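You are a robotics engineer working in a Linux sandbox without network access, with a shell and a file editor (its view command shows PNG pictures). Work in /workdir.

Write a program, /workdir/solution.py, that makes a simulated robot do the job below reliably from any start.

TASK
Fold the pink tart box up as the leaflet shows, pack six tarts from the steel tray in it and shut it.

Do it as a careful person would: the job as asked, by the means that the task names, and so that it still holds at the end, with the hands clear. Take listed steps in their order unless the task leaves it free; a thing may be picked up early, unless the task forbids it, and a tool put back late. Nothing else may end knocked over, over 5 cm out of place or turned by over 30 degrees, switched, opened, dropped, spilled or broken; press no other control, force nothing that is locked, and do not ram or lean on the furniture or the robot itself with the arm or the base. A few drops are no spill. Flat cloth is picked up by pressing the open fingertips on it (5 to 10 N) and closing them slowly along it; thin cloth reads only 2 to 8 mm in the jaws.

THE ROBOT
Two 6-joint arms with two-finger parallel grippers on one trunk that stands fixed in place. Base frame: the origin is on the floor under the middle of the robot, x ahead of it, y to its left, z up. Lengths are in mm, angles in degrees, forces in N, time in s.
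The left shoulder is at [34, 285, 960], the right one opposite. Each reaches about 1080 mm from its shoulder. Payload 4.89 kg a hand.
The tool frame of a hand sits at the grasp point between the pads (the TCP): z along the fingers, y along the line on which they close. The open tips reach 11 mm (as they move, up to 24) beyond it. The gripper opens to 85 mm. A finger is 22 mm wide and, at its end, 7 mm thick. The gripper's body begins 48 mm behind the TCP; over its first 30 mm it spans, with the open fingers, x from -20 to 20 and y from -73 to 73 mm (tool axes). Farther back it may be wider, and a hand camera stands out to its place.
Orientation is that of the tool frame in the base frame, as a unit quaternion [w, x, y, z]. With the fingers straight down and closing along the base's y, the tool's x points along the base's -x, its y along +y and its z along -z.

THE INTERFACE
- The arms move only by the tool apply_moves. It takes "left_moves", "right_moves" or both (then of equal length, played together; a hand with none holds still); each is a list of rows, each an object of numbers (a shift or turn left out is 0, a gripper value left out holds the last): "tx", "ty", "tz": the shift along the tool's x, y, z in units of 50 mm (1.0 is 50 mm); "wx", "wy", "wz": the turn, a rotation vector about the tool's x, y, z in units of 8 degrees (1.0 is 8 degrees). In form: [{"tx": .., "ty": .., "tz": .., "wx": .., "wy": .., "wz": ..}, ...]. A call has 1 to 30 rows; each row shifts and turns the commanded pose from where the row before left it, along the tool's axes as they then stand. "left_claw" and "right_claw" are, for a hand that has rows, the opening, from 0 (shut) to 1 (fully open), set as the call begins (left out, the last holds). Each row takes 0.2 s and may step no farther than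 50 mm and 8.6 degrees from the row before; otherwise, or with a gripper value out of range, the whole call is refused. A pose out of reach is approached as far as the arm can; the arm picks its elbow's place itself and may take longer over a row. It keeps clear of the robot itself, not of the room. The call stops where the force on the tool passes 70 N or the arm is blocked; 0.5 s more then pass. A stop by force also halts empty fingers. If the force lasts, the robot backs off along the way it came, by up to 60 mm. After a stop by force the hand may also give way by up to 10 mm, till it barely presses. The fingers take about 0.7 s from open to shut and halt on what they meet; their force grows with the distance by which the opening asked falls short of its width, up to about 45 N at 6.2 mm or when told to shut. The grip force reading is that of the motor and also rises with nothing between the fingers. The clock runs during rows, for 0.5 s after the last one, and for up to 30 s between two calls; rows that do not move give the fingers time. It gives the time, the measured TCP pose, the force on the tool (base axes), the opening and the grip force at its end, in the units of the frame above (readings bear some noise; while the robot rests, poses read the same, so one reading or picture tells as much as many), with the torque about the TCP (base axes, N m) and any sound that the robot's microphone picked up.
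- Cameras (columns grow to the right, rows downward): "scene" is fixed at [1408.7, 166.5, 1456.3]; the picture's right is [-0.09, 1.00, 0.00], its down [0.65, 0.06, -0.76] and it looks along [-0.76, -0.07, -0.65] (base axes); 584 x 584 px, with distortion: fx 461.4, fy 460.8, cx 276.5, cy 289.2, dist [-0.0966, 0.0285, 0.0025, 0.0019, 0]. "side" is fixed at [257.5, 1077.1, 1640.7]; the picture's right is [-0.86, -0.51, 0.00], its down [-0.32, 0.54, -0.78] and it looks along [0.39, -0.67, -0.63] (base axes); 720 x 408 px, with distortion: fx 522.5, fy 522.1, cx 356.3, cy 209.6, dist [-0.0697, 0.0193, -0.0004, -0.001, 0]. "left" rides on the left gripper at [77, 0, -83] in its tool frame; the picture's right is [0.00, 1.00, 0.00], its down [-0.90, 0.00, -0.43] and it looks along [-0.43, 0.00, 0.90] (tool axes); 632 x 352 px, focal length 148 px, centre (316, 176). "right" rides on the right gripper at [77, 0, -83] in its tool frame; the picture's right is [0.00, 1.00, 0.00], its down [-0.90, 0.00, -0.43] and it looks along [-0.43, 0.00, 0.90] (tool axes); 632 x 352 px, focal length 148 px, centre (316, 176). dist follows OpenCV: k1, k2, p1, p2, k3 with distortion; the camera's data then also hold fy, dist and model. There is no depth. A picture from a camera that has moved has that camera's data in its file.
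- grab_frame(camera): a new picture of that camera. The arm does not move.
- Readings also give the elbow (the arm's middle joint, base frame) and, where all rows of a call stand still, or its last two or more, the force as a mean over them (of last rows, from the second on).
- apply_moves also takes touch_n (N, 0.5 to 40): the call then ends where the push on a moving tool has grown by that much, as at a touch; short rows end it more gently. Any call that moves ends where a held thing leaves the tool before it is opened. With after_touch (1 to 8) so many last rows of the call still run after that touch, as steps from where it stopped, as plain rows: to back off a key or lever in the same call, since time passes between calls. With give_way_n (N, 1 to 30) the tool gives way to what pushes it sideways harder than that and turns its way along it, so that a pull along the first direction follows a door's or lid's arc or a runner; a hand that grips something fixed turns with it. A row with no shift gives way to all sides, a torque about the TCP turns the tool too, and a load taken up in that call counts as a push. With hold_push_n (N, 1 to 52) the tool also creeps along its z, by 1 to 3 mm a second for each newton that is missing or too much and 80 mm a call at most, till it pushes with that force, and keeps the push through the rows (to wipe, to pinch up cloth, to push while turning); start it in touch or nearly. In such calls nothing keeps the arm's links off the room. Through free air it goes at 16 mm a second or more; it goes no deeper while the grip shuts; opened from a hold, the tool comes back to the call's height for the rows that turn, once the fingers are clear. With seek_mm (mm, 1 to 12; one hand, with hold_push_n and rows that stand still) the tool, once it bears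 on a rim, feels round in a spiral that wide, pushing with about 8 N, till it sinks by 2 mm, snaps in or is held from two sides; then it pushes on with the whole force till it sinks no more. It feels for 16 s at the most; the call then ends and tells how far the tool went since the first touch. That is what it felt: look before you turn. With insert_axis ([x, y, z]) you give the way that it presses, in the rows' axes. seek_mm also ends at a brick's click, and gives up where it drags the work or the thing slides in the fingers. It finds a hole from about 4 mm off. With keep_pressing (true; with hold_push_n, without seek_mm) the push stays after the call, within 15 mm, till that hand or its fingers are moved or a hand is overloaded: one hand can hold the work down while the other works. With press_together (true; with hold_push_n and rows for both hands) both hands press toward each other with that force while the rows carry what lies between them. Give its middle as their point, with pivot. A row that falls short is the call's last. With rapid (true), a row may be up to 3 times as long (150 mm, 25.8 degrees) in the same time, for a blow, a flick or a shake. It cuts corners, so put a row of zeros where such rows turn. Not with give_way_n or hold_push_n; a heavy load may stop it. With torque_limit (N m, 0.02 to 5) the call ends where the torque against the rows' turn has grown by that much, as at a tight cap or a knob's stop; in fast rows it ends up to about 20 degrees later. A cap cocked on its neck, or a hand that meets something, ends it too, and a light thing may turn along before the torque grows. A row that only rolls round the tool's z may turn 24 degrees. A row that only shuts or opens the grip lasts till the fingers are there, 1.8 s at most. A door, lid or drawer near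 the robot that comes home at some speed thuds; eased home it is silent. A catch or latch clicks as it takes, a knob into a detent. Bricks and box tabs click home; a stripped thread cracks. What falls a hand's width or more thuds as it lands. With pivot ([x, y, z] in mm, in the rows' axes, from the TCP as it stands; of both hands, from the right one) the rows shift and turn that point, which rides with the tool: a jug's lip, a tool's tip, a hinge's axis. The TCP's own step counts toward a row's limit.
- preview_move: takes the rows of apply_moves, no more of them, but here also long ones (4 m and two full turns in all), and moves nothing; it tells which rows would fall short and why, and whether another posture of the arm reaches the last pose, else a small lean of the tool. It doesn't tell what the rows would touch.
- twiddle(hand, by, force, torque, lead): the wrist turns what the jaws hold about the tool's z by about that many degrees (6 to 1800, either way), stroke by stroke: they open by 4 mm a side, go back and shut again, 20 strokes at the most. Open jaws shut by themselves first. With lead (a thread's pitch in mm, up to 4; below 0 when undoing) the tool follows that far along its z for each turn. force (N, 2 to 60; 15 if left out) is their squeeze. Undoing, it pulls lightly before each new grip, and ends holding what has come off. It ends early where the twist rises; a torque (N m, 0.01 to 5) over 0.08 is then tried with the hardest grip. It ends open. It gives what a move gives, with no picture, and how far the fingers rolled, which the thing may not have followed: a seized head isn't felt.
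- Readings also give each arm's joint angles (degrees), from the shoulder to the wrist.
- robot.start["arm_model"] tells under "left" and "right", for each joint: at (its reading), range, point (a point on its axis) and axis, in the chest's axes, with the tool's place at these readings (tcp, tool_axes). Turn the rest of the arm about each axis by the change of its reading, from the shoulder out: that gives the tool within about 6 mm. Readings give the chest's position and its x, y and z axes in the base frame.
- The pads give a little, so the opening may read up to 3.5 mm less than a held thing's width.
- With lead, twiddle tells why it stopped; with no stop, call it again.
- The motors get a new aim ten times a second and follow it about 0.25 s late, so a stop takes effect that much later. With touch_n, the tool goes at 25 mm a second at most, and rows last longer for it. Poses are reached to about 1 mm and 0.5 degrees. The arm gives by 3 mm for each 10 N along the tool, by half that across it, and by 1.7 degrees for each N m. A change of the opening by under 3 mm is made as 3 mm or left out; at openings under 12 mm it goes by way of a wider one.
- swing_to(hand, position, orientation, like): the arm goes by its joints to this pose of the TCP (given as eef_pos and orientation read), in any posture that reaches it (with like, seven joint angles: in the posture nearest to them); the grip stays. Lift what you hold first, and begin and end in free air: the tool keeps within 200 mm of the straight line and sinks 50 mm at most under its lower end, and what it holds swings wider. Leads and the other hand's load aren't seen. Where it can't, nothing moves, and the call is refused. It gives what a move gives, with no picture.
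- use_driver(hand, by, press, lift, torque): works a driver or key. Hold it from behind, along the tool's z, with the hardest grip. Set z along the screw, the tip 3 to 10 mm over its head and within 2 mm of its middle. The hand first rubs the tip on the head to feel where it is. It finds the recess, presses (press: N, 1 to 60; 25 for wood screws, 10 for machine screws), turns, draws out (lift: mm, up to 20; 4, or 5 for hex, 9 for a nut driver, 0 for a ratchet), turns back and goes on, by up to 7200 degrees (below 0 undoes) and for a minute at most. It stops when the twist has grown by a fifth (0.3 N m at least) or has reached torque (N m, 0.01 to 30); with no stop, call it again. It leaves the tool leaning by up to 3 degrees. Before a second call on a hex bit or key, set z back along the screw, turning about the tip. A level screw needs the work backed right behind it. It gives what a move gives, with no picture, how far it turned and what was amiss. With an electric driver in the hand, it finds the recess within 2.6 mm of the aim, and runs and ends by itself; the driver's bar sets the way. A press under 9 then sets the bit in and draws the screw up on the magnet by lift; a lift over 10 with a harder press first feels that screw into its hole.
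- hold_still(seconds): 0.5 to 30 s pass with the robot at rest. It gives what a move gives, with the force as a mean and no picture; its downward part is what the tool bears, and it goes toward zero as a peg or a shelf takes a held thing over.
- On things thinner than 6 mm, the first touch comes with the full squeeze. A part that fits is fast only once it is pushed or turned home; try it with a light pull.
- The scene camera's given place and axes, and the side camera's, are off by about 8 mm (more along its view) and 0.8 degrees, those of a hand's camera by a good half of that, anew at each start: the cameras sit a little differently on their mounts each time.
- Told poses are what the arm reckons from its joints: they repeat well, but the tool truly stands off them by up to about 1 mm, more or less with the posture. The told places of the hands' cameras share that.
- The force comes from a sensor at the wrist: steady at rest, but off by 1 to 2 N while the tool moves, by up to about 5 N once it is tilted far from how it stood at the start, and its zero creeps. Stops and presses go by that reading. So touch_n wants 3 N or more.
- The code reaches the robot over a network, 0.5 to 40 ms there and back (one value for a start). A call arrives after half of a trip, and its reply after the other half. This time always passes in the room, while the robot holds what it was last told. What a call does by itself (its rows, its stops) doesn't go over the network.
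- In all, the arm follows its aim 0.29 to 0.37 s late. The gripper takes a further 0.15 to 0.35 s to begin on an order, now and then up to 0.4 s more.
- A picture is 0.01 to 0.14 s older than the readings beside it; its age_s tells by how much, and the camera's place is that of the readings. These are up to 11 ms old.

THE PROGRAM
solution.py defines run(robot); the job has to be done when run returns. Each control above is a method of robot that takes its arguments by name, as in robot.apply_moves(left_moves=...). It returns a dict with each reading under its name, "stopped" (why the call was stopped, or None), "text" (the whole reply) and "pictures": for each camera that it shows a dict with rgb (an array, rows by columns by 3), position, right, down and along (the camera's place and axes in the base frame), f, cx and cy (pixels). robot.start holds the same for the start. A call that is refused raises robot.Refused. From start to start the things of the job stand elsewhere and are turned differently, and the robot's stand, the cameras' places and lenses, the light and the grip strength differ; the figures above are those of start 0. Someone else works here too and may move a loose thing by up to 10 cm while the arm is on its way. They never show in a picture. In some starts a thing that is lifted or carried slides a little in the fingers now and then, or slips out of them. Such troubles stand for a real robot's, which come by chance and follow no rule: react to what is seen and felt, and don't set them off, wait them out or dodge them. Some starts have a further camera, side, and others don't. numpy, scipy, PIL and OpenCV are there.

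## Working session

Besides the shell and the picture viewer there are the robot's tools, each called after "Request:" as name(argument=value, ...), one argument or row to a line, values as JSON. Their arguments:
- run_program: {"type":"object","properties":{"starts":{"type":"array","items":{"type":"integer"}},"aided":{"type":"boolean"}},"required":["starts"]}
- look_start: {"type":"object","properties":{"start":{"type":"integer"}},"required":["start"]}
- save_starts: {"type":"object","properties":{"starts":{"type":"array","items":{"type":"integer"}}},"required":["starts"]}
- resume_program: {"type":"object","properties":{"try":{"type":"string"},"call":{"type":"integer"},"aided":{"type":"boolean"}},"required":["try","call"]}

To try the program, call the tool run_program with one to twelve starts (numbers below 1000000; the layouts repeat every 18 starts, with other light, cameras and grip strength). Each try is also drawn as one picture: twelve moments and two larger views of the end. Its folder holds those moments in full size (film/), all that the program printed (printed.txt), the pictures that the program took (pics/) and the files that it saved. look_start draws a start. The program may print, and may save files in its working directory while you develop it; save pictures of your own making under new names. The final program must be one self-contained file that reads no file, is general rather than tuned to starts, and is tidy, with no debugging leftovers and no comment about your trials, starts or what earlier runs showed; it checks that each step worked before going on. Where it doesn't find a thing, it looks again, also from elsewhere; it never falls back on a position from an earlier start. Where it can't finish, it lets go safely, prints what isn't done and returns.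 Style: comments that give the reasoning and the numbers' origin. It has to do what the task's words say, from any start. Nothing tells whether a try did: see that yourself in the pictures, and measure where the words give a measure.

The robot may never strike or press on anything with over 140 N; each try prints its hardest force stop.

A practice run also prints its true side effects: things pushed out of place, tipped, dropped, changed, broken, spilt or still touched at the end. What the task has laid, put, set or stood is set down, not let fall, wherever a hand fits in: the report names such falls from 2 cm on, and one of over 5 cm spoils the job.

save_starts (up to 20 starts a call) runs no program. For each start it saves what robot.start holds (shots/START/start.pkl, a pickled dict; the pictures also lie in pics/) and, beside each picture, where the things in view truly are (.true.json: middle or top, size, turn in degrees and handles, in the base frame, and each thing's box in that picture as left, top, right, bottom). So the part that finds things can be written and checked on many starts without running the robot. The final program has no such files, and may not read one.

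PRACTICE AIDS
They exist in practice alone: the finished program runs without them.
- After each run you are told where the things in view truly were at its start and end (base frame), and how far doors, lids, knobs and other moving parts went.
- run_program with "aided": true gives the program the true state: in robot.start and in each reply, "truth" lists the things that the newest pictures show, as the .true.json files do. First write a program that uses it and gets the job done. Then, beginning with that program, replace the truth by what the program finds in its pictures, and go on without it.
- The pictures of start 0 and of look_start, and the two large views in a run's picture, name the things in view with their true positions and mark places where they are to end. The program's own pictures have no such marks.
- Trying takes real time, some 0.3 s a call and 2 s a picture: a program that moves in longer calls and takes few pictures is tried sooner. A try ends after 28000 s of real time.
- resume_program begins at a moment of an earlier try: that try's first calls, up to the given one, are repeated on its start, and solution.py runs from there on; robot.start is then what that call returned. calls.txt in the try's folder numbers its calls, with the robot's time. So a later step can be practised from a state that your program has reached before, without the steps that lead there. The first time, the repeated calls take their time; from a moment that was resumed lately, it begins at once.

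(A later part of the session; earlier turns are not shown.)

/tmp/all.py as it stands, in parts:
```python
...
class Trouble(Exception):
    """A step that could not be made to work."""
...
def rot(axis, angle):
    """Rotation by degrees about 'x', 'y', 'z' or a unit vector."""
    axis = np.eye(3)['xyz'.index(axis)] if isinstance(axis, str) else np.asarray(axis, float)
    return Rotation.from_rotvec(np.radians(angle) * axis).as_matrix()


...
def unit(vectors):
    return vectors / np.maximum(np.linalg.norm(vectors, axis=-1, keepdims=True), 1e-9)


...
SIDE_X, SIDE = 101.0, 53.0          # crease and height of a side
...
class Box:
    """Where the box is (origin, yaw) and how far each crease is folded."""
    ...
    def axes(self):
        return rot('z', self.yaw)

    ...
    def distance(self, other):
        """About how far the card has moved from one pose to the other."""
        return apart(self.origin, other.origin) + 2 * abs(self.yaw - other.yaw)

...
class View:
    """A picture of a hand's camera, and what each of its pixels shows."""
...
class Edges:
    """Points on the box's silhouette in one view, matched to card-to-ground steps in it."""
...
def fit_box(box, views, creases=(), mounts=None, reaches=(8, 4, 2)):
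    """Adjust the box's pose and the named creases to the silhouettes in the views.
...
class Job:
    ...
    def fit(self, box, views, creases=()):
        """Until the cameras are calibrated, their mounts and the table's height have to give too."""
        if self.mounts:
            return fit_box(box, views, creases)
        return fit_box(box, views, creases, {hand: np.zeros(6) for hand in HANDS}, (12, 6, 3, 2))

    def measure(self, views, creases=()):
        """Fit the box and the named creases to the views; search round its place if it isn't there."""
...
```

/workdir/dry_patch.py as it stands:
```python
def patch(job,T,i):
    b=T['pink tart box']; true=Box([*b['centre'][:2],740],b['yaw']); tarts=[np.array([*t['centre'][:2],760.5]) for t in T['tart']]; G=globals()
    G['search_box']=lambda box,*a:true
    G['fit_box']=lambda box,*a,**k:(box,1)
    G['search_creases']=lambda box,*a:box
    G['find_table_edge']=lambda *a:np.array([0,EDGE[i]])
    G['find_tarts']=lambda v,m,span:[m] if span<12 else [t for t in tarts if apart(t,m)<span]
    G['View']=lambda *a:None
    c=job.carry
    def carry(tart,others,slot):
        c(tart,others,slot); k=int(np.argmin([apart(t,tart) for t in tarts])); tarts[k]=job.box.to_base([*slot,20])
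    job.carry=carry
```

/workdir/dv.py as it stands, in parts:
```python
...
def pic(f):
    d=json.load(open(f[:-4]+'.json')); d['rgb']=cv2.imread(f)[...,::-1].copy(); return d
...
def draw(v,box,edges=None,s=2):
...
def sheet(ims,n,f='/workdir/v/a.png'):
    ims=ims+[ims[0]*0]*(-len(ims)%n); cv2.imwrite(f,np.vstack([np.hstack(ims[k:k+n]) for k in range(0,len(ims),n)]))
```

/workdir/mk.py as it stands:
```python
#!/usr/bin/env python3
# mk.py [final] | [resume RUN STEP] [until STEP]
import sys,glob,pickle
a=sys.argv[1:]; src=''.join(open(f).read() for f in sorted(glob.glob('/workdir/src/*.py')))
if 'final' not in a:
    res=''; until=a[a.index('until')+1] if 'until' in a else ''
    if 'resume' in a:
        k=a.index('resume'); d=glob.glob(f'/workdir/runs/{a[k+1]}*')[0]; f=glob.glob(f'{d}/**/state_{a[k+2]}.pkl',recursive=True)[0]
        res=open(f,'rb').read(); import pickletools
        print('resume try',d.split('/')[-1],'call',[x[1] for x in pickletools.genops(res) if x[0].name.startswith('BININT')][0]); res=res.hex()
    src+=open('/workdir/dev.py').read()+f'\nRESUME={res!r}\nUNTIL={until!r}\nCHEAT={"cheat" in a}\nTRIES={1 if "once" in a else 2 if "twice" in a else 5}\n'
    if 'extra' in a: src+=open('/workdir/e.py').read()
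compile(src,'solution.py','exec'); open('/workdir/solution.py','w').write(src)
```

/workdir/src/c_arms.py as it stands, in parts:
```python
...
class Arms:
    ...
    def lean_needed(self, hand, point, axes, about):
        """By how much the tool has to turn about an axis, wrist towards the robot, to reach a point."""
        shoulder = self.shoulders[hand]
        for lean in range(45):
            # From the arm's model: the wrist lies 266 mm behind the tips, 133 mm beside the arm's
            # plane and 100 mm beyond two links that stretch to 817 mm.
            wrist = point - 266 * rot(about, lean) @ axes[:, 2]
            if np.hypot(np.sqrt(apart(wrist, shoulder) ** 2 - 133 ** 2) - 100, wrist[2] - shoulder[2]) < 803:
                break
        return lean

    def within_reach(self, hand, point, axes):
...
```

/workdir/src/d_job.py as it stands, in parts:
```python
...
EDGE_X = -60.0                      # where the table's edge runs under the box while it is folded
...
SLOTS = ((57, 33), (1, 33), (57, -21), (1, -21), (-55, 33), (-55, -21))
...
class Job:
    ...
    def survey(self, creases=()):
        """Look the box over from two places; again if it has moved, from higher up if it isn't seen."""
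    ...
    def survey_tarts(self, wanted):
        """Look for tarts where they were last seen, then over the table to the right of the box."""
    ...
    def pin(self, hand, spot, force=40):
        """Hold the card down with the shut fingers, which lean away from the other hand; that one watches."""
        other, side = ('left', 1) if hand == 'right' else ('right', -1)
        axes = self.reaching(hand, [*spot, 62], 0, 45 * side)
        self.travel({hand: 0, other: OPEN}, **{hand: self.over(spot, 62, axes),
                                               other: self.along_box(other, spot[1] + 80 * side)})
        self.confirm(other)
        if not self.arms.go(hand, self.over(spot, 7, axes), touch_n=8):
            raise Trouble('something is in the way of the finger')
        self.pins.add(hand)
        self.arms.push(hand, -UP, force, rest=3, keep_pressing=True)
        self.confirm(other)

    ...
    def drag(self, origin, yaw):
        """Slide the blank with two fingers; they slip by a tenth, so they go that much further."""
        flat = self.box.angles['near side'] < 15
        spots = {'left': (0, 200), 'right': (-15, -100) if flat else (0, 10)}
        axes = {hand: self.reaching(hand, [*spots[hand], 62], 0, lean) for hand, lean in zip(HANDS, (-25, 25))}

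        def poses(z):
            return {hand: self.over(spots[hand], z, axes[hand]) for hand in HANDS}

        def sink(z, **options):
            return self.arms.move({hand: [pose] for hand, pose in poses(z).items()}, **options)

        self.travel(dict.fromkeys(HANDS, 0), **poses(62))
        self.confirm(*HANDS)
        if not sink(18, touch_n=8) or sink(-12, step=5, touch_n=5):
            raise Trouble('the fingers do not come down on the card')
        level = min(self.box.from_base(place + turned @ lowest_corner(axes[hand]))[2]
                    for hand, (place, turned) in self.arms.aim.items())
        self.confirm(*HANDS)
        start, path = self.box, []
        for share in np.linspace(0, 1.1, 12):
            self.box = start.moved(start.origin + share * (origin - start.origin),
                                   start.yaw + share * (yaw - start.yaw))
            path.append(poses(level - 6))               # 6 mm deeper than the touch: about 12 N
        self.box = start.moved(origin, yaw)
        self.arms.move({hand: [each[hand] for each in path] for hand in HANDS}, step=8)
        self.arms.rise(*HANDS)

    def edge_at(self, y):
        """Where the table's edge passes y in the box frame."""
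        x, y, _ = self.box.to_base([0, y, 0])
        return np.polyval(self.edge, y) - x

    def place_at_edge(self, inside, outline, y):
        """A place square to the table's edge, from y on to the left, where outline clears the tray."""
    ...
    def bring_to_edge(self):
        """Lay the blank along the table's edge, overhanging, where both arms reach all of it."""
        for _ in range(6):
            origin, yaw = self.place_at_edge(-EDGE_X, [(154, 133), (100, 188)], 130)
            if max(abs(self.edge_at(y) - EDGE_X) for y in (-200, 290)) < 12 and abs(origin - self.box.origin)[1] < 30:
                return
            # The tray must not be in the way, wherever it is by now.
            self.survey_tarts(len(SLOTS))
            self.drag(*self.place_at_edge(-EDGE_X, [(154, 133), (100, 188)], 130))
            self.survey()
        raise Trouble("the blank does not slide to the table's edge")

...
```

```bash
cd /workdir && cat > /tmp/p.py <<'EOF'
s=open('/workdir/src/c_arms.py').read()
old=s[s.index("        shoulder = self.shoulders[hand]\n"):s.index("        return lean\n")]
new='''        beside = 133 if hand == 'left' else -133
        for lean in range(45):
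            # From the arm's model: the wrist lies 266 mm behind the tips, 133 mm beside the arm's
            # plane and 100 mm from the end of two links that stretch to 817 mm.
            along = rot(about, lean) @ axes[:, 2]
            wrist = point - 266 * along - self.shoulders[hand]
            heading = np.arctan2(wrist[1], wrist[0]) + np.arcsin(beside / np.hypot(*wrist[:2]))
            normal = np.array([-np.sin(heading), np.cos(heading), 0])
            if np.linalg.norm(wrist + beside * normal - 100 * unit(np.cross(along, normal))) < 803:
                break
'''
s=s.replace(old,new); open('/workdir/src/c_arms.py','w').write(s)
s=open('/workdir/src/d_job.py').read()
old=s[s.index("        for _ in range(6):\n            origin, yaw = self.place_at_edge"):s.index("            self.survey()\n        raise Trouble(\"the blank does not slide")]
new='''        outline = [(SIDE_X, 100)] if self.box.angles['inner wall'] else [(154, 133), (100, 188)]
        for _ in range(6):
            origin, _ = self.place_at_edge(-EDGE_X, outline, 130)
            if max(abs(self.edge_at(y) - EDGE_X) for y in (-200, 290)) < 12 and abs(origin - self.box.origin)[1] < 45:
                return
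            # The tray must not be in the way, wherever it is by now.
            self.survey_tarts(len(SLOTS))
            self.drag(*self.place_at_edge(-EDGE_X, outline, 130))
'''
s=s.replace(old,new); open('/workdir/src/d_job.py','w').write(s)
EOF
python3 /tmp/p.py; time python3 dry.py
```

```text
0  [599. 170.] [648.  70.] 451 s 232 79
1  [646. 130.] [695.  60.] 448 s 231 79
2  [596. 130.] [645.  60.] 451 s 231 79
3  [643. 130.] [692.  60.] 450 s 231 79
4  [693. 290.] [742. 190.] 469 s 239 86
5  [596. 130.] [645.  60.] 449 s 231 79
6  [638. 130.] [687.  60.] 454 s 232 79
7  [641. 130.] [690.  60.] 452 s 231 79
8  [594. 130.] [643.  60.] 453 s 232 79
9  [644. 130.] [693.  60.] 452 s 232 79
10  [641. 130.] [690.  60.] 450 s 231 79
11  [550. 130.] [599.  60.] 455 s 232 79
12  [641. 130.] [690.  60.] 451 s 232 79
13  [546. 130.] [595.  60.] 452 s 232 79
14  [693. 130.] [742.  60.] 454 s 231 79
15  [690. 170.] [739.  80.] 453 s 232 79 
    r reach -1 bring_to_edge:786<get_ready:809
16  [646. 130.] [695.  60.] 456 s 232 79
17  [593. 210.] [642. 110.] 468 s 239 86
real	0m46.183s
user	0m46.228s
sys	0m0.092s
```

```bash
cd /workdir && sed -i 's/\[\*spot, 62\], 0, 45 \* side/[*spot, 90], 0, 45 * side/; s/\[\*spots\[hand\], 62\]/[*spots[hand], 90]/' src/d_job.py && python3 dry.py 15 4 && python3 mk.py cheat twice && nproc
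```

```text
15  [690. 170.] [739.  80.] 453 s 232 79 
    r reach 4 bring_to_edge:786<get_ready:809
4  [693. 290.] [742. 190.] 469 s 239 86
2
```

Request:
run_program(
  starts=[5,4],
  aided=true,
)

```text
start 5: the program ran to its end; ended at 599 s after 330 calls; force stops 0; side effects: none; picture: runs/048_start5/film.png
truly, at the start (base frame, mm): pink tart box middle [710.0, 94.0, 741.0], turned -4.0 degrees; tart middle [726.0, -172.0, 754.0], turned -43.0 degrees; pink tart box inside top [710.0, 96.0, 742.0], turned -4.0 degrees; tart middle [807.0, -250.0, 754.0], turned 26.0 degrees; tart middle [649.0, -254.0, 754.0], turned -66.0 degrees; tart middle [804.0, -170.0, 754.0], turned 3.0 degrees; tart middle [647.0, -174.0, 754.0], turned -89.0 degrees; tart middle [728.0, -252.0, 754.0], turned -20.0 degrees; pink tart box left back ear middle [590.0, 204.0, 741.0], turned to 0.0 degrees (shut 90.0, open 0.0); pink tart box left side middle [583.0, 103.0, 741.0], turned to 0.0 degrees (shut 90.0, open 0.0); pink tart box back wall middle [717.0, 196.0, 741.0], turned to -0.0 degrees (shut 90.0, open 0.0); pink tart box left lid wing middle [607.0, 305.0, 741.0], turned to 0.0 degrees (shut 90.0, open 0.0); pink tart box lid middle [724.0, 293.0, 741.0], turned to 0.0 degrees (shut 90.0, open 0.0); pink tart box left front ear middle [576.0, 1.0, 741.0], turned to -0.0 degrees (shut 90.0, open 0.0); pink tart box front wall middle [703.0, -8.0, 741.0], turned to -0.0 degrees (shut 90.0, open 0.0); pink tart box lid flap middle [730.0, 386.0, 741.0], turned to 0.0 degrees (shut 90.0, open 0.0)
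truly, at the end (base frame, mm): pink tart box middle [645.0, 57.0, 741.0], turned 0.0 degrees; tart middle [701.0, 89.0, 753.0], turned 4.0 degrees; pink tart box inside top [645.0, 58.0, 742.0], turned 0.0 degrees; tart middle [647.0, 90.0, 753.0], turned 27.0 degrees; tart middle [702.0, 36.0, 753.0], turned -42.0 degrees; tart middle [646.0, 35.0, 753.0], turned -19.0 degrees; tart middle [590.0, 90.0, 753.0], turned -89.0 degrees; tart middle [589.0, 35.0, 753.0], turned -65.0 degrees; pink tart box wall top middle [645.0, -16.0, 794.0], turned to 88.8 degrees (shut 90.0, open 0.0); pink tart box lid middle [645.0, 63.0, 794.0], turned to 92.0 degrees (shut 90.0, open 0.0); pink tart box lid flap middle [645.0, -9.0, 773.0], turned to 87.8 degrees (shut 90.0, open 0.0); pink tart box inner wall middle [645.0, -13.0, 768.0], turned to 90.4 degrees (shut 90.0, open 0.0); pink tart box front wall middle [645.0, -19.0, 768.0], turned to 89.5 degrees (shut 90.0, open 0.0); pink tart box right front ear middle [717.0, -16.0, 767.0], turned to 89.6 degrees (shut 90.0, open 0.0); pink tart box left front ear middle [574.0, -16.0, 767.0], turned to 89.6 degrees (shut 90.0, open 0.0); pink tart box right lid wing middle [741.0, 60.0, 774.0], turned to 94.0 degrees (shut 90.0, open 0.0)
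truly, parts that move: pink tart box left back ear turns from 90 (shut) to 0 (open) degrees: 0 at the start, -79.8 to 167.5 on the way, 89.5 at the end; pink tart box left side turns from 90 (shut) to 0 (open) degrees: 0 at the start, -2.1 to 163.8 on the way, 90 at the end; pink tart box back wall turns from 90 (shut) to 0 (open) degrees: -0 at the start, -0.1 to 90.5 on the way, 87.6 at the end; pink tart box left lid wing turns from 90 (shut) to 0 (open) degrees: 0 at the start, -2.1 to 172 on the way, 93.8 at the end; pink tart box lid turns from 90 (shut) to 0 (open) degrees: 0 at the start, -0.2 to 92.1 on the way, 92 at the end; pink tart box left front ear turns from 90 (shut) to 0 (open) degrees: -0 at the start, -79.8 to 165 on the way, 89.6 at the end; pink tart box front wall turns from 90 (shut) to 0 (open) degrees: -0 at the start, -0.1 to 90.1 on the way, 89.5 at the end; pink tart box lid flap turns from 90 (shut) to 0 (open) degrees: 0 at the start, 0 to 136.8 on the way, 87.8 at the end
 see#195 q0.81 1s err[-1.4 -3.5 -0.6] 0.2 bw=32/34? lid=2/0?
 CHEAT confirm
 confirm#208 carry:1104 q0.31 d3.5
 CHEAT confirm
 confirm#227 carry:1104 q0.55 d4.5
 CHEAT confirm
 confirm#247 carry:1104 q0.35 d3.5
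 CHEAT confirm
 confirm#266 carry:1104 q0.55 d5.4
 CHEAT confirm
 confirm#286 carry:1104 q0.67 d7.0
 confirm#305 carry:1104 q0.63 d3.0
 CHEAT confirm
 confirm#315 shut:1157 q0.49 d4.8
end clicks 2 bw=86 lid=93 flap=90 nw=98 fw=97

start 4: the program ran to its end; ended at 678 s after 377 calls; force stops 0; side effects: none; picture: runs/048_start4/film.png
truly, at the start (base frame, mm): pink tart box middle [811.0, 294.0, 741.0], turned -21.0 degrees; tart middle [790.0, -61.0, 754.0], turned 71.0 degrees; pink tart box inside top [812.0, 296.0, 742.0], turned -21.0 degrees; tart middle [793.0, -139.0, 754.0], turned 25.0 degrees; tart middle [710.0, -64.0, 754.0], turned 48.0 degrees; tart middle [713.0, -143.0, 754.0], turned 2.0 degrees; tart middle [707.0, 15.0, 754.0], turned 94.0 degrees; tart middle [787.0, 18.0, 754.0], turned 117.0 degrees; pink tart box left side middle [692.0, 339.0, 741.0], turned to 0.0 degrees (shut 90.0, open 0.0); pink tart box left back ear middle [728.0, 434.0, 741.0], turned to 0.0 degrees (shut 90.0, open 0.0); pink tart box left front ear middle [656.0, 244.0, 741.0], turned to -0.0 degrees (shut 90.0, open 0.0); pink tart box left lid wing middle [773.0, 526.0, 741.0], turned to 0.0 degrees (shut 90.0, open 0.0); steel tray middle [750.0, -62.0, 746.0], turned 2.0 degrees; pink tart box back wall middle [847.0, 390.0, 741.0], turned to -0.0 degrees (shut 90.0, open 0.0); pink tart box front wall middle [775.0, 199.0, 741.0], turned to -0.0 degrees (shut 90.0, open 0.0); pink tart box lid middle [882.0, 481.0, 741.0], turned to 0.0 degrees (shut 90.0, open 0.0)
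truly, at the end (base frame, mm): pink tart box middle [745.0, 187.0, 741.0], turned 0.0 degrees; tart middle [800.0, 219.0, 753.0], turned 118.0 degrees; pink tart box inside top [745.0, 189.0, 742.0], turned 0.0 degrees; tart middle [744.0, 220.0, 753.0], turned 72.0 degrees; tart middle [800.0, 165.0, 753.0], turned 26.0 degrees; tart middle [744.0, 164.0, 753.0], turned 95.0 degrees; tart middle [687.0, 219.0, 753.0], turned 49.0 degrees; tart middle [689.0, 165.0, 753.0], turned 3.0 degrees; pink tart box wall top middle [745.0, 114.0, 794.0], turned to 95.0 degrees (shut 90.0, open 0.0); pink tart box lid middle [745.0, 194.0, 793.0], turned to 92.5 degrees (shut 90.0, open 0.0); pink tart box lid flap middle [745.0, 122.0, 771.0], turned to 87.3 degrees (shut 90.0, open 0.0); pink tart box inner wall middle [745.0, 118.0, 767.0], turned to 84.2 degrees (shut 90.0, open 0.0); pink tart box front wall middle [745.0, 112.0, 768.0], turned to 89.5 degrees (shut 90.0, open 0.0); pink tart box left front ear middle [673.0, 114.0, 767.0], turned to 89.6 degrees (shut 90.0, open 0.0); pink tart box right front ear middle [817.0, 115.0, 767.0], turned to 89.6 degrees (shut 90.0, open 0.0); pink tart box left lid wing middle [649.0, 190.0, 773.0], turned to 93.7 degrees (shut 90.0, open 0.0)
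truly, parts that move: pink tart box left side turns from 90 (shut) to 0 (open) degrees: 0 at the start, -1.5 to 163.7 on the way, 90 at the end; pink tart box left back ear turns from 90 (shut) to 0 (open) degrees: 0 at the start, -79.8 to 166.7 on the way, 89.5 at the end; pink tart box left front ear turns from 90 (shut) to 0 (open) degrees: -0 at the start, -79.8 to 164.5 on the way, 89.6 at the end; pink tart box left lid wing turns from 90 (shut) to 0 (open) degrees: 0 at the start, -1.1 to 172 on the way, 93.7 at the end; pink tart box back wall turns from 90 (shut) to 0 (open) degrees: -0 at the start, -1.3 to 90.5 on the way, 90.3 at the end; pink tart box front wall turns from 90 (shut) to 0 (open) degrees: -0 at the start, -0.1 to 90.5 on the way, 89.5 at the end; pink tart box lid turns from 90 (shut) to 0 (open) degrees: 0 at the start, -0.3 to 92.5 on the way, 92.5 at the end; pink tart box inner wall turns from 90 (shut) to 0 (open) degrees: -0 at the start, -0 to 107.4 on the way, 84.2 at the end
 confirm#167 drag:752 q0.68 d2.1
 confirm#210 raise_lid:1028 q0.67 d2.1
TROUBLE #234 the tart has slipped out of the fingers pack:1139 carry:1097
Trouble: the tart has slipped out of the fingers.
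 CHEAT confirm
 confirm#253 carry:1104 q0.31 d0.0
 CHEAT confirm
 confirm#273 carry:1104 q0.48 d19.9
 CHEAT confirm
 confirm#293 carry:1104 q0.19 d2.1
 CHEAT confirm
 confirm#313 carry:1104 q0.27 d7.8
 CHEAT confirm
 confirm#333 carry:1104 q0.00 d0.0
 CHEAT confirm
 confirm#352 carry:1104 q0.00 d0.0
 CHEAT confirm
 confirm#362 shut:1157 q0.48 d12.3
end clicks 2 bw=87 lid=93 flap=90 nw=96 fw=96
```

```bash
cd /workdir && ls runs/048_start4 | head -20 && grep -n "tarts#\|TROUBLE" runs/048_start4/detail.txt | cut -c1-200 | head -50
```

```text
c005.pkl
c009.pkl
c020.pkl
c024.pkl
c049.pkl
c052.pkl
c089.pkl
c092.pkl
c110.pkl
c113.pkl
c126.pkl
c130.pkl
c137.pkl
c140.pkl
c163.pkl
c167.pkl
c174.pkl
c177.pkl
c210.pkl
c253.pkl
2: tarts#0 span300 n6 [709. 14. 762.] [712. -66. 762.] [ 716. -145. 762.] [ 797. -141. 762.] [790. 18. 762.] [794. -63. 762.]
5: tarts#2 span300 n6 [ 0.1 -3.7 7.6] [-0.9 -3.7 7.6] [ 0.1 -2.7 7.6] [-0.9 -2.7 7.6] [ 0.1 -3.7 7.6] [ 0.1 -2.7 7.6]
17: tarts#17 span300 n6 [-0.4 -2.7 6.6] [-0.4 -3.7 6.6] [-0.4 -2.7 6.6] [-0.4 -2.7 6.6] [ 0.6 -3.7 6.6] [-0.4 -2.7 6.6]
114: tarts#123 span300 n6 [-0.4 0.8 6.9] [-0.4 1.8 6.9] [0.6 0.8 6.9] [0.6 1.8 6.9] [ 0.6 -1.2 6.9] [-0.4 -0.2 6.9]
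148: tarts#160 span300 n6 [0.1 0.3 6.9] [1.1 1.3 6.9] [0.1 1.3 6.9] [0.1 1.3 6.9] [ 1.1 -0.7 6.9] [0.1 0.3 6.9]
211: tarts#224 span125 n0
213: tarts#226 span300 n6 [0.1 0.3 6.9] [1.1 0.3 6.9] [0.1 1.3 6.9] [0.1 1.3 6.9] [ 1.1 -0.7 6.9] [0.1 0.3 6.9]
215: tarts#228 span25 n1 [1.1 1.3 6.9]
221: tarts#234 span11 n0
222:TROUBLE #234 the tart has slipped out of the fingers pack:1139 carry:1097
230: tarts#242 span125 n0
232: tarts#244 span300 n6 [0.1 0.8 6.9] [-0.9 1.8 6.9] [1.1 0.8 6.9] [0.1 1.8 6.9] [ 1.1 -1.2 6.9] [ 0.1 -0.2 6.9]
234: tarts#246 span25 n1 [1.1 1.8 6.9]
239: tarts#251 span11 n1 [1.9 2.6 6.2]
245: tarts#256 span11 n1 [1.4 1.4 6.3]
251: tarts#261 span125 n1 [0.7 1.4 6.9]
253: tarts#263 span300 n6 [0.1 0.3 6.9] [0.1 1.3 6.9] [1.1 0.3 6.9] [0.1 0.3 7.9] [ 1.1 -0.7 6.9] [0.1 0.3 6.9]
255: tarts#265 span25 n1 [0.1 1.3 6.9]
261: tarts#271 span11 n1 [-0. 1.5 7.3]
267: tarts#276 span11 n1 [0.4 1.3 6.9]
273: tarts#281 span125 n2 [0.8 2.3 6.9] [0.8 1.3 6.9]
275: tarts#283 span300 n6 [0.1 1.3 7.9] [0.1 0.3 6.9] [ 1.1 -0.7 6.9] [0.1 1.3 6.9] [0.1 1.3 7.9] [0.1 0.3 6.9]
277: tarts#285 span25 n1 [1.1 0.3 6.9]
283: tarts#291 span11 n1 [1.3 1.8 6.6]
289: tarts#296 span11 n1 [0.7 1.8 6.8]
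295: tarts#301 span125 n3 [0.8 0.4 6.9] [1.8 2.4 6.9] [-0.2 1.4 6.9]
297: tarts#303 span300 n3 [0.6 1.3 6.9] [-0.4 1.3 6.9] [0.6 0.3 6.9]
299: tarts#305 span25 n1 [0.6 1.3 6.9]
305: tarts#311 span11 n1 [1.5 1.6 6.5]
311: tarts#316 span11 n1 [1.1 1.5 6. ]
317: tarts#321 span125 n4 [1. 1.1 6.9] [1. 1.1 6.9] [1. 2.1 6.9] [0. 2.1 6.9]
319: tarts#323 span300 n6 [-0.4 0.3 7.9] [0.6 0.3 6.9] [0.6 1.3 7.9] [0.6 1.3 7.9] [0.6 3.3 7.9] [0.6 0.3 6.9]
321: tarts#325 span25 n1 [0.6 1.3 6.9]
327: tarts#331 span11 n1 [1.5 1.5 5.8]
333: tarts#336 span11 n1 [1.9 1.5 6.2]
339: tarts#341 span125 n5 [0.5 0.2 6.9] [0.5 1.2 6.9] [1.5 2.2 6.9] [-0.5 2.2 6.9] [0.5 2.2 6.9]
341: tarts#343 span300 n1 [0.1 0.8 6.9]
343: tarts#345 span25 n1 [1.1 1.8 6.9]
348: tarts#350 span11 n1 [0.8 0.8 7.8]
354: tarts#355 span11 n1 [0.5 1.1 7.5]
360: tarts#360 span125 n6 [1.1 0.9 6.9] [-0.9 0.9 6.9] [1.1 0.9 6.9] [1.1 1.9 6.9] [0.1 1.9 6.9] [0.1 1.9 6.9]
```

View /workdir/runs/048_start4/film.png

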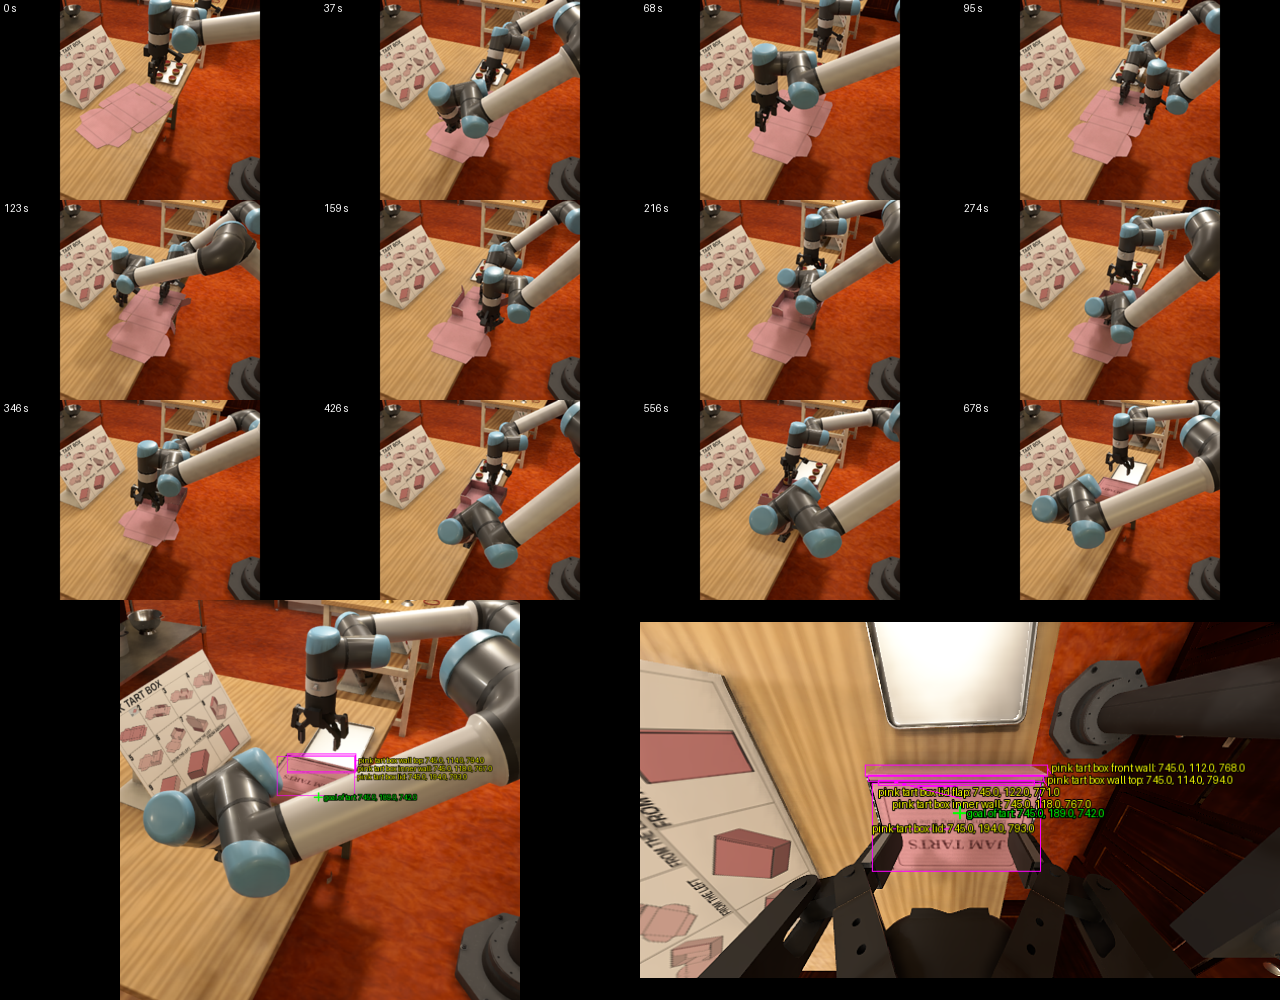

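```bash
cd /workdir && sed -n 214,246p runs/048_start4/detail.txt | cut -c1-210; cat dv.py; ls runs/048_start4/pics | head -5; head -5 runs/048_start4/calls.txt | cut -c1-150
```

```text
#227 466.3 carry:1091 r[ 42 -170 64]F[0 1 0]w56 g0.0 
 tarts#228 span25 n1 [1.1 1.3 6.9]
#229 467.3 carry:1093 r[ 44 -170 37]F[ 0 0 -0]w56 g0.1 
#230 469.0 carry:1094 r[ 44 -170 12]F[-0 1 0]w56 g0.1 
#231 471.7 carry:1096 r[ 44 -170 11]F[0 1 0]w47 g0.0 STOP 
#232 472.6 carry:1096 r[ 44 -169 12]F[0 1 0]w40 g20.2 
#233 473.5 carry:1097 r[ 44 -170 37]F[ 1 0 -0]w43 g0.0 STOP 
 tarts#234 span11 n0
TROUBLE #234 the tart has slipped out of the fingers pack:1139 carry:1097
#235 475.6 let_go:729 l[-127 368 91]F[-0 -0 1]w14 r[ 44 -170 37]F[ 1 -0 -1]w57 
#236 477.4 let_go:731 l[-127 368 180]F[-1 1 2]w14 r[ 44 -169 127]F[ 0 0 -1]w57 
#237 480.5 survey:658 r[-115 -1 172]F[ 2 1 -0]w85 
#239 484.4 survey:659 r[ -1 -50 110]F[0 0 0]w85 
 see#240 q0.95 0s err[-1.3 -0.4 0.4] 0.1
#241 486.1 pack:1118 r[ 1 -50 112]F[0 0 0]w85 
 see#242 q0.92 0s err[-1.3 -0.5 0.4] 0.2
 tarts#242 span125 n0
#243 490.0 survey_tarts:699 r[ 35 -252 166]F[0 1 0]w85 
 tarts#244 span300 n6 [0.1 0.8 6.9] [-0.9 1.8 6.9] [1.1 0.8 6.9] [0.1 1.8 6.9] [ 1.1 -1.2 6.9] [ 0.1 -0.2 6.9]
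#245 493.6 carry:1091 r[ 43 -168 64]F[0 1 0]w56 g0.0 
 tarts#246 span25 n1 [1.1 1.8 6.9]
#247 494.5 carry:1093 r[ 44 -169 36]F[ 0 0 -0]w56 g0.0 
#248 496.2 carry:1094 r[ 44 -169 11]F[0 0 1]w56 g0.1 
#249 498.0 carry:1096 r[ 44 -169 12]F[-0 1 0]w44 g1.1 
#250 499.1 carry:1097 r[ 44 -169 37]F[ 0 1 -0]w44 g1.4 
 tarts#251 span11 n1 [1.9 2.6 6.2]
#252 500.6 carry:1102 r[ 57 -112 37]F[ 1 1 -0]w44 g0.9 
 CHEAT confirm
 confirm#253 carry:1104 q0.31 d0.0
#254 502.4 carry:1109 r[ 57 -25 68]F[ 0 0 -1]w44 g1.1 bw=34 
#255 503.8 carry:1110 r[57 33 37]F[-0 1 -0]w44 g1.3 
 tarts#256 span11 n1 [1.4 1.4 6.3]
#257 504.7 carry:1112 r[58 32 34]F[ 0 0 -0]w44 g0.5 
import json,glob,time,pickle,sys,os
for f in sorted(glob.glob('/workdir/src/[ab]*.py')): exec(compile(open(f).read(),f,'exec'))
np.set_printoptions(precision=2,suppress=True,linewidth=200)
def pic(f):
    d=json.load(open(f[:-4]+'.json')); d['rgb']=cv2.imread(f)[...,::-1].copy(); return d
def view(f,mount=None):
    h='left' if 'left' in f.split('/')[-1] else 'right'; v=View(h,pic(f),mount); v.file=f; return v
def draw(v,box,edges=None,s=2):
    im=cv2.resize(np.clip(v.rgb[...,::-1],0,255).astype(np.uint8),None,fx=s,fy=s,interpolation=cv2.INTER_CUBIC)
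    P=lambda p:tuple(np.round(((p+.5)*s-.5)*16).astype(int))
    if box is not None:
      for c in box.faces():
        u=v.project(c[len(c)//2:])
        for a,b in zip(u,np.roll(u,-1,0)):
            if a[0]>-900 and b[0]>-900: cv2.line(im,P(a),P(b),(255,80,0),1,cv2.LINE_AA,4)
    if edges is not None:
        for t in edges.targets: cv2.circle(im,P(t),20,(0,200,0),-1,cv2.LINE_AA,4)
    return im
def sheet(ims,n,f='/workdir/v/a.png'):
    ims=ims+[ims[0]*0]*(-len(ims)%n); cv2.imwrite(f,np.vstack([np.hstack(ims[k:k+n]) for k in range(0,len(ims),n)]))
000_left.json
000_left.png
000_right.json
000_right.png
000_scene.json
1 4.6 s apply_moves
2 4.6 s grab_frame
3 8.8 s apply_moves
4 8.8 s grab_frame
5 8.8 s grab_frame
```

```bash
cd /workdir && grep -n "carry:1096\|carry:1097" runs/048_start5/detail.txt runs/048_start4/detail.txt | cut -d: -f3- | cut -c1-120; sed -n 229,234p runs/048_start4/calls.txt; grep -l "held thing" runs/0*/printed.txt | head; grep -h "held thing" runs/0*/printed.txt runs/0*/detail.txt | cut -c1-260 | sort | uniq | head -12
cat > rp.py <<'EOF'
# rp.py RUNDIR [m|c] [calls...] [draw] [big]: replay Job.measure / confirm offline
from dv import *
for f in sorted(glob.glob('/workdir/src/[cd]*.py')): exec(compile(open(f).read(),f,'exec'))
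def short(n): return ''.join(w[0] for w in n.split()) if n not in ('lid', 'flap') else n
def pics(d):
    calls=[int(l.split()[0]) for l in open(d+'/calls.txt') if 'grab_frame' in l]
    fs=[f for f in sorted(glob.glob(d+'/pics/*.png')) if not f.split('/')[-1].startswith('000')]
    return dict(zip(calls[::-1],fs[::-1]))
def pview(d,n,mounts,op=True):
    f=pics(d)[n]; v=View('left' if 'left' in f.split('/')[-1] else 'right',pic(f),mounts,op); v.file=f; return v
def load(f):
    d=os.path.dirname(f); bd,mounts,creases,vs,truth,tb=pickle.load(open(f,'rb'))
    j=Job.__new__(Job); j.box=Box([0,0,0],0); bd['angles']={**j.box.angles,**bd['angles']}; j.box.__dict__.update(bd); j.mounts=mounts
    return j,[pview(d,n,mounts,op) for n,op in vs],creases,truth,tb
if __name__=='__main__':
    ims=[]
    for d in sorted(glob.glob(f'runs/{sys.argv[1]}*')):
      ns=[int(a) for a in sys.argv[2:] if a.isdigit()]; kinds='m' if 'm' in sys.argv else 'c' if 'c' in sys.argv else '[mc]'
      for f in sorted(glob.glob(f'{d}/{kinds}[0-9]*.pkl'),key=lambda f:f[-7:]):
        n=int(f[-7:-4])
        if ns and n not in ns: continue
        j,vs,creases,truth,tb=load(f); q=[]; F=j.fit; prior=j.box
        j.fit=lambda *a:(q.append(F(*a)),q[-1])[1]
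        if f[-8]=='m': j.measure(vs,creases)
        else: j.fit(j.box,vs)
        b=q[-1][0]
        print(d[5:],f[-8:-4],f'q{q[-1][1]:.2f} d{b.distance(prior):.1f}',(b.origin[:2]-tb['centre'][:2]).round(1) if tb else '',round(b.yaw-tb['yaw'],1) if tb else '',*[f"{short(k)}={b.angles[k]:.0f}/{truth.get(k,999):.0f}" for k in creases])
        ims+=[draw(v,b,Edges(v,b,1.5),3)[:800,400:1500] if 'big' in sys.argv else draw(v,b,Edges(v,b,1.5))[:600,200:1064] for v in vs]
    if 'draw' in sys.argv: sheet(ims,min(2,len(ims)))
EOF
python3 - <<'EOF'
import sys; sys.argv=['x']
exec(open('/workdir/rp.py').read().split("if __name__")[0])
d='runs/048_start4'
sheet([draw(pview(d,n,None),None)[:600,200:1064] for n in (228,234,246,251)],2)
EOF
```

```text
#204 423.1 carry:1096 r[ 159 -230 8]F[1 0 1]w44 g1.1 
#205 424.2 carry:1097 r[ 159 -230 34]F[0 0 0]w44 g1.7 
#223 448.1 carry:1096 r[ 162 -308 9]F[0 0 2]w44 g1.3 
#224 449.1 carry:1097 r[ 162 -309 34]F[0 0 0]w44 g1.4 
#242 473.9 carry:1096 r[ 81 -230 8]F[0 0 0]w44 g2.1 STOP 
#243 474.8 carry:1096 r[ 81 -230 8]F[0 0 1]w44 g2.1 
#244 475.9 carry:1097 r[ 82 -230 34]F[0 0 0]w44 g2.0 
#262 499.0 carry:1096 r[ 81 -311 8]F[1 0 1]w44 g1.5 
#263 500.1 carry:1097 r[ 80 -311 34]F[ 0 1 -0]w44 g1.9 
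#281 523.9 carry:1096 r[ 2 -233 8]F[1 0 1]w44 g1.7 STOP 
#282 524.7 carry:1096 r[ 2 -233 8]F[1 0 0]w44 g1.7 
#283 525.8 carry:1097 r[ 2 -233 34]F[1 1 0]w44 g1.7 
#301 549.4 carry:1096 r[ 3 -313 9]F[0 0 2]w44 g2.0 
#302 550.5 carry:1097 r[ 3 -313 34]F[0 1 0]w44 g1.5 
#231 471.7 carry:1096 r[ 44 -170 11]F[0 1 0]w47 g0.0 STOP 
#232 472.6 carry:1096 r[ 44 -169 12]F[0 1 0]w40 g20.2 
#233 473.5 carry:1097 r[ 44 -170 37]F[ 1 0 -0]w43 g0.0 STOP 
TROUBLE #234 the tart has slipped out of the fingers pack:1139 carry:1097
#249 498.0 carry:1096 r[ 44 -169 12]F[-0 1 0]w44 g1.1 
#250 499.1 carry:1097 r[ 44 -169 37]F[ 0 1 -0]w44 g1.4 
#268 523.2 carry:1096 r[ 45 -249 10]F[-0 0 1]w45 g5.9 STOP 
#269 524.0 carry:1096 r[ 45 -249 10]F[-0 0 1]w44 g1.0 
#270 525.1 carry:1097 r[ 45 -249 36]F[ 0 0 -1]w44 g1.4 
#288 549.7 carry:1096 r[ 48 -328 10]F[-0 1 1]w44 g3.9 STOP 
#289 550.6 carry:1096 r[ 48 -328 10]F[0 1 1]w44 g1.5 
#290 551.7 carry:1097 r[ 49 -327 36]F[ 0 1 -0]w44 g1.5 
#308 576.7 carry:1096 r[ -37 -172 8]F[0 1 0]w44 g0.6 STOP 
#309 577.6 carry:1096 r[ -37 -171 8]F[0 0 0]w44 g0.9 
#310 578.7 carry:1097 r[ -37 -172 34]F[-0 1 -1]w44 g1.1 
#328 602.0 carry:1096 r[ -34 -252 8]F[0 1 1]w44 g1.2 STOP 
#329 602.9 carry:1096 r[ -34 -251 8]F[ 0 1 -0]w44 g1.5 
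#330 603.9 carry:1097 r[ -35 -251 34]F[ 0 1 -0]w44 g1.3 
#348 627.8 carry:1096 r[ -31 -329 9]F[-0 1 1]w44 g1.4 
#349 628.9 carry:1097 r[ -31 -329 34]F[ 0 1 -1]w44 g1.4 
229 467.3 s apply_moves
230 469.0 s apply_moves
231 471.7 s apply_moves
232 472.6 s apply_moves
233 473.5 s apply_moves
234 473.5 s grab_frame
runs/023_start5/printed.txt
runs/025_start5/printed.txt
runs/026_start5/printed.txt
runs/027_start5/printed.txt
runs/029_start5/printed.txt
runs/031_start5/printed.txt
runs/034_start5/printed.txt
runs/035_start5/printed.txt
runs/043_start5/printed.txt
runs/044_start5/printed.txt
!! #192 434.1 carry:976 r[ 159 -231    9]F[1 0 1]w46 STOP  |  stopped in row 4 (right hand): the held thing left the tool;
!! #193 435.4 carry:976 r[ 159 -229    8]F[0 0 0]w44 STOP  |  stopped in row 1 (right hand): the held thing left the tool;
!! #227 483.9 carry:976 r[  81 -311    8]F[1 0 1]w44 STOP  |  stopped in row 4 (right hand): the held thing left the tool;
!! #45 92.9 fold_panel:777 l[-92  29  39]F[-1 -0  0]w29 STOP nfe=-37 nbe=-39 ns=115 |  stopped in row 4 (left hand): the held thing left the tool; 
!! #45 93.1 fold_panel:782 l[-91  30  39]F[-1  0  0]w29 STOP nfe=-37 ns=115 nbe=-39 |  stopped in row 4 (left hand): the held thing left the tool; 
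!! #56 117.4 fold_panel:782 l[95 28 40]F[ 1 -0 -0]w30 STOP ffe=-37 fs=115 fbe=-38 |  stopped in row 4 (left hand): the held thing left the tool; 
!! #57 123.2 fold_panel:777 l[-95  30  40]F[ 0 -0  0]w30 STOP nfe=-45 nbe=-45 ns=113 |  stopped in row 4 (left hand): the held thing left the tool; 
!! #70 161.2 fold_panel:777 l[-92  30  38]F[-0 -0  0]w29 STOP nfe=-46 nbe=-46 ns=117 |  stopped in row 4 (left hand): the held thing left the tool; 
!! STOP 157.1 stopped in row 4 (right hand): the held thing left the tool; the commanded pose is now the measured one
!! STOP 160.7 stopped in row 2 (right hand): the held thing left the tool; the commanded pose is now the measured one
!! STOP 162.2 stopped in row 4 (right hand): the held thing left the tool; the commanded pose is now the measured one
!! STOP 166.6 stopped in row 5 (right hand): the held thing left the tool; the commanded pose is now the measured one
```

View /workdir/v/a.png

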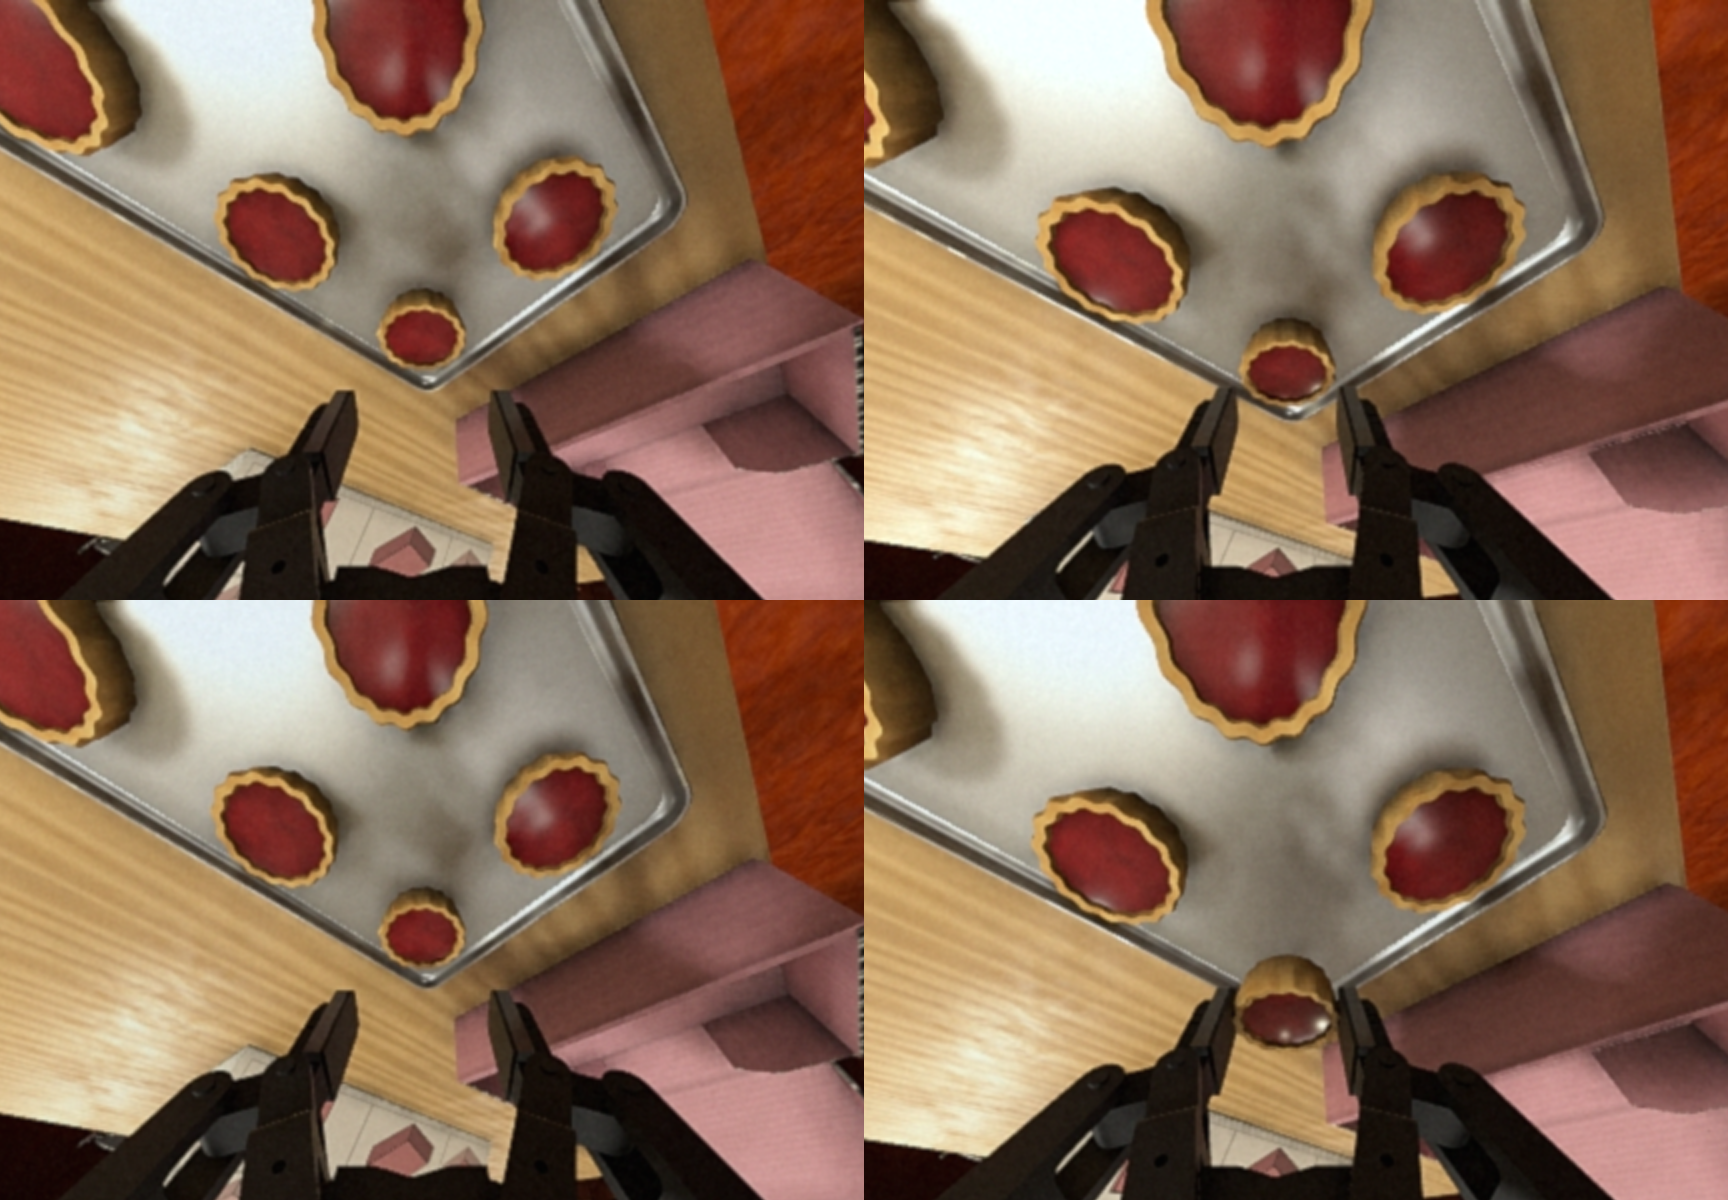

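```bash
cd /workdir && python3 - <<'EOF'
import sys; sys.argv=['x']
exec(open('/workdir/rp.py').read().split("if __name__")[0])
d='runs/048_start4'; ims=[]
j,vs,*_=load(d+'/c253.pkl')
for n in (253,256,276,296,316,336,355,362):
    v=pview(d,n,j.mounts,False); b,q=fit_box(j.box,[v]); print(n,round(q,2),round(b.distance(j.box),1))
    if n in (253,256,336,362): ims.append(draw(v,j.box,Edges(v,j.box,1.5))[:600,100:1164])
sheet([cv2.resize(i,None,fx=.75,fy=.75) for i in ims],2)
EOF
```

```text
253 0.31 0.0
256 0.67 1.7
276 0.84 2.9
296 0.89 3.4
316 0.82 2.9
336 0.87 1.4
355 0.48 0.5
362 0.46 11.1
```

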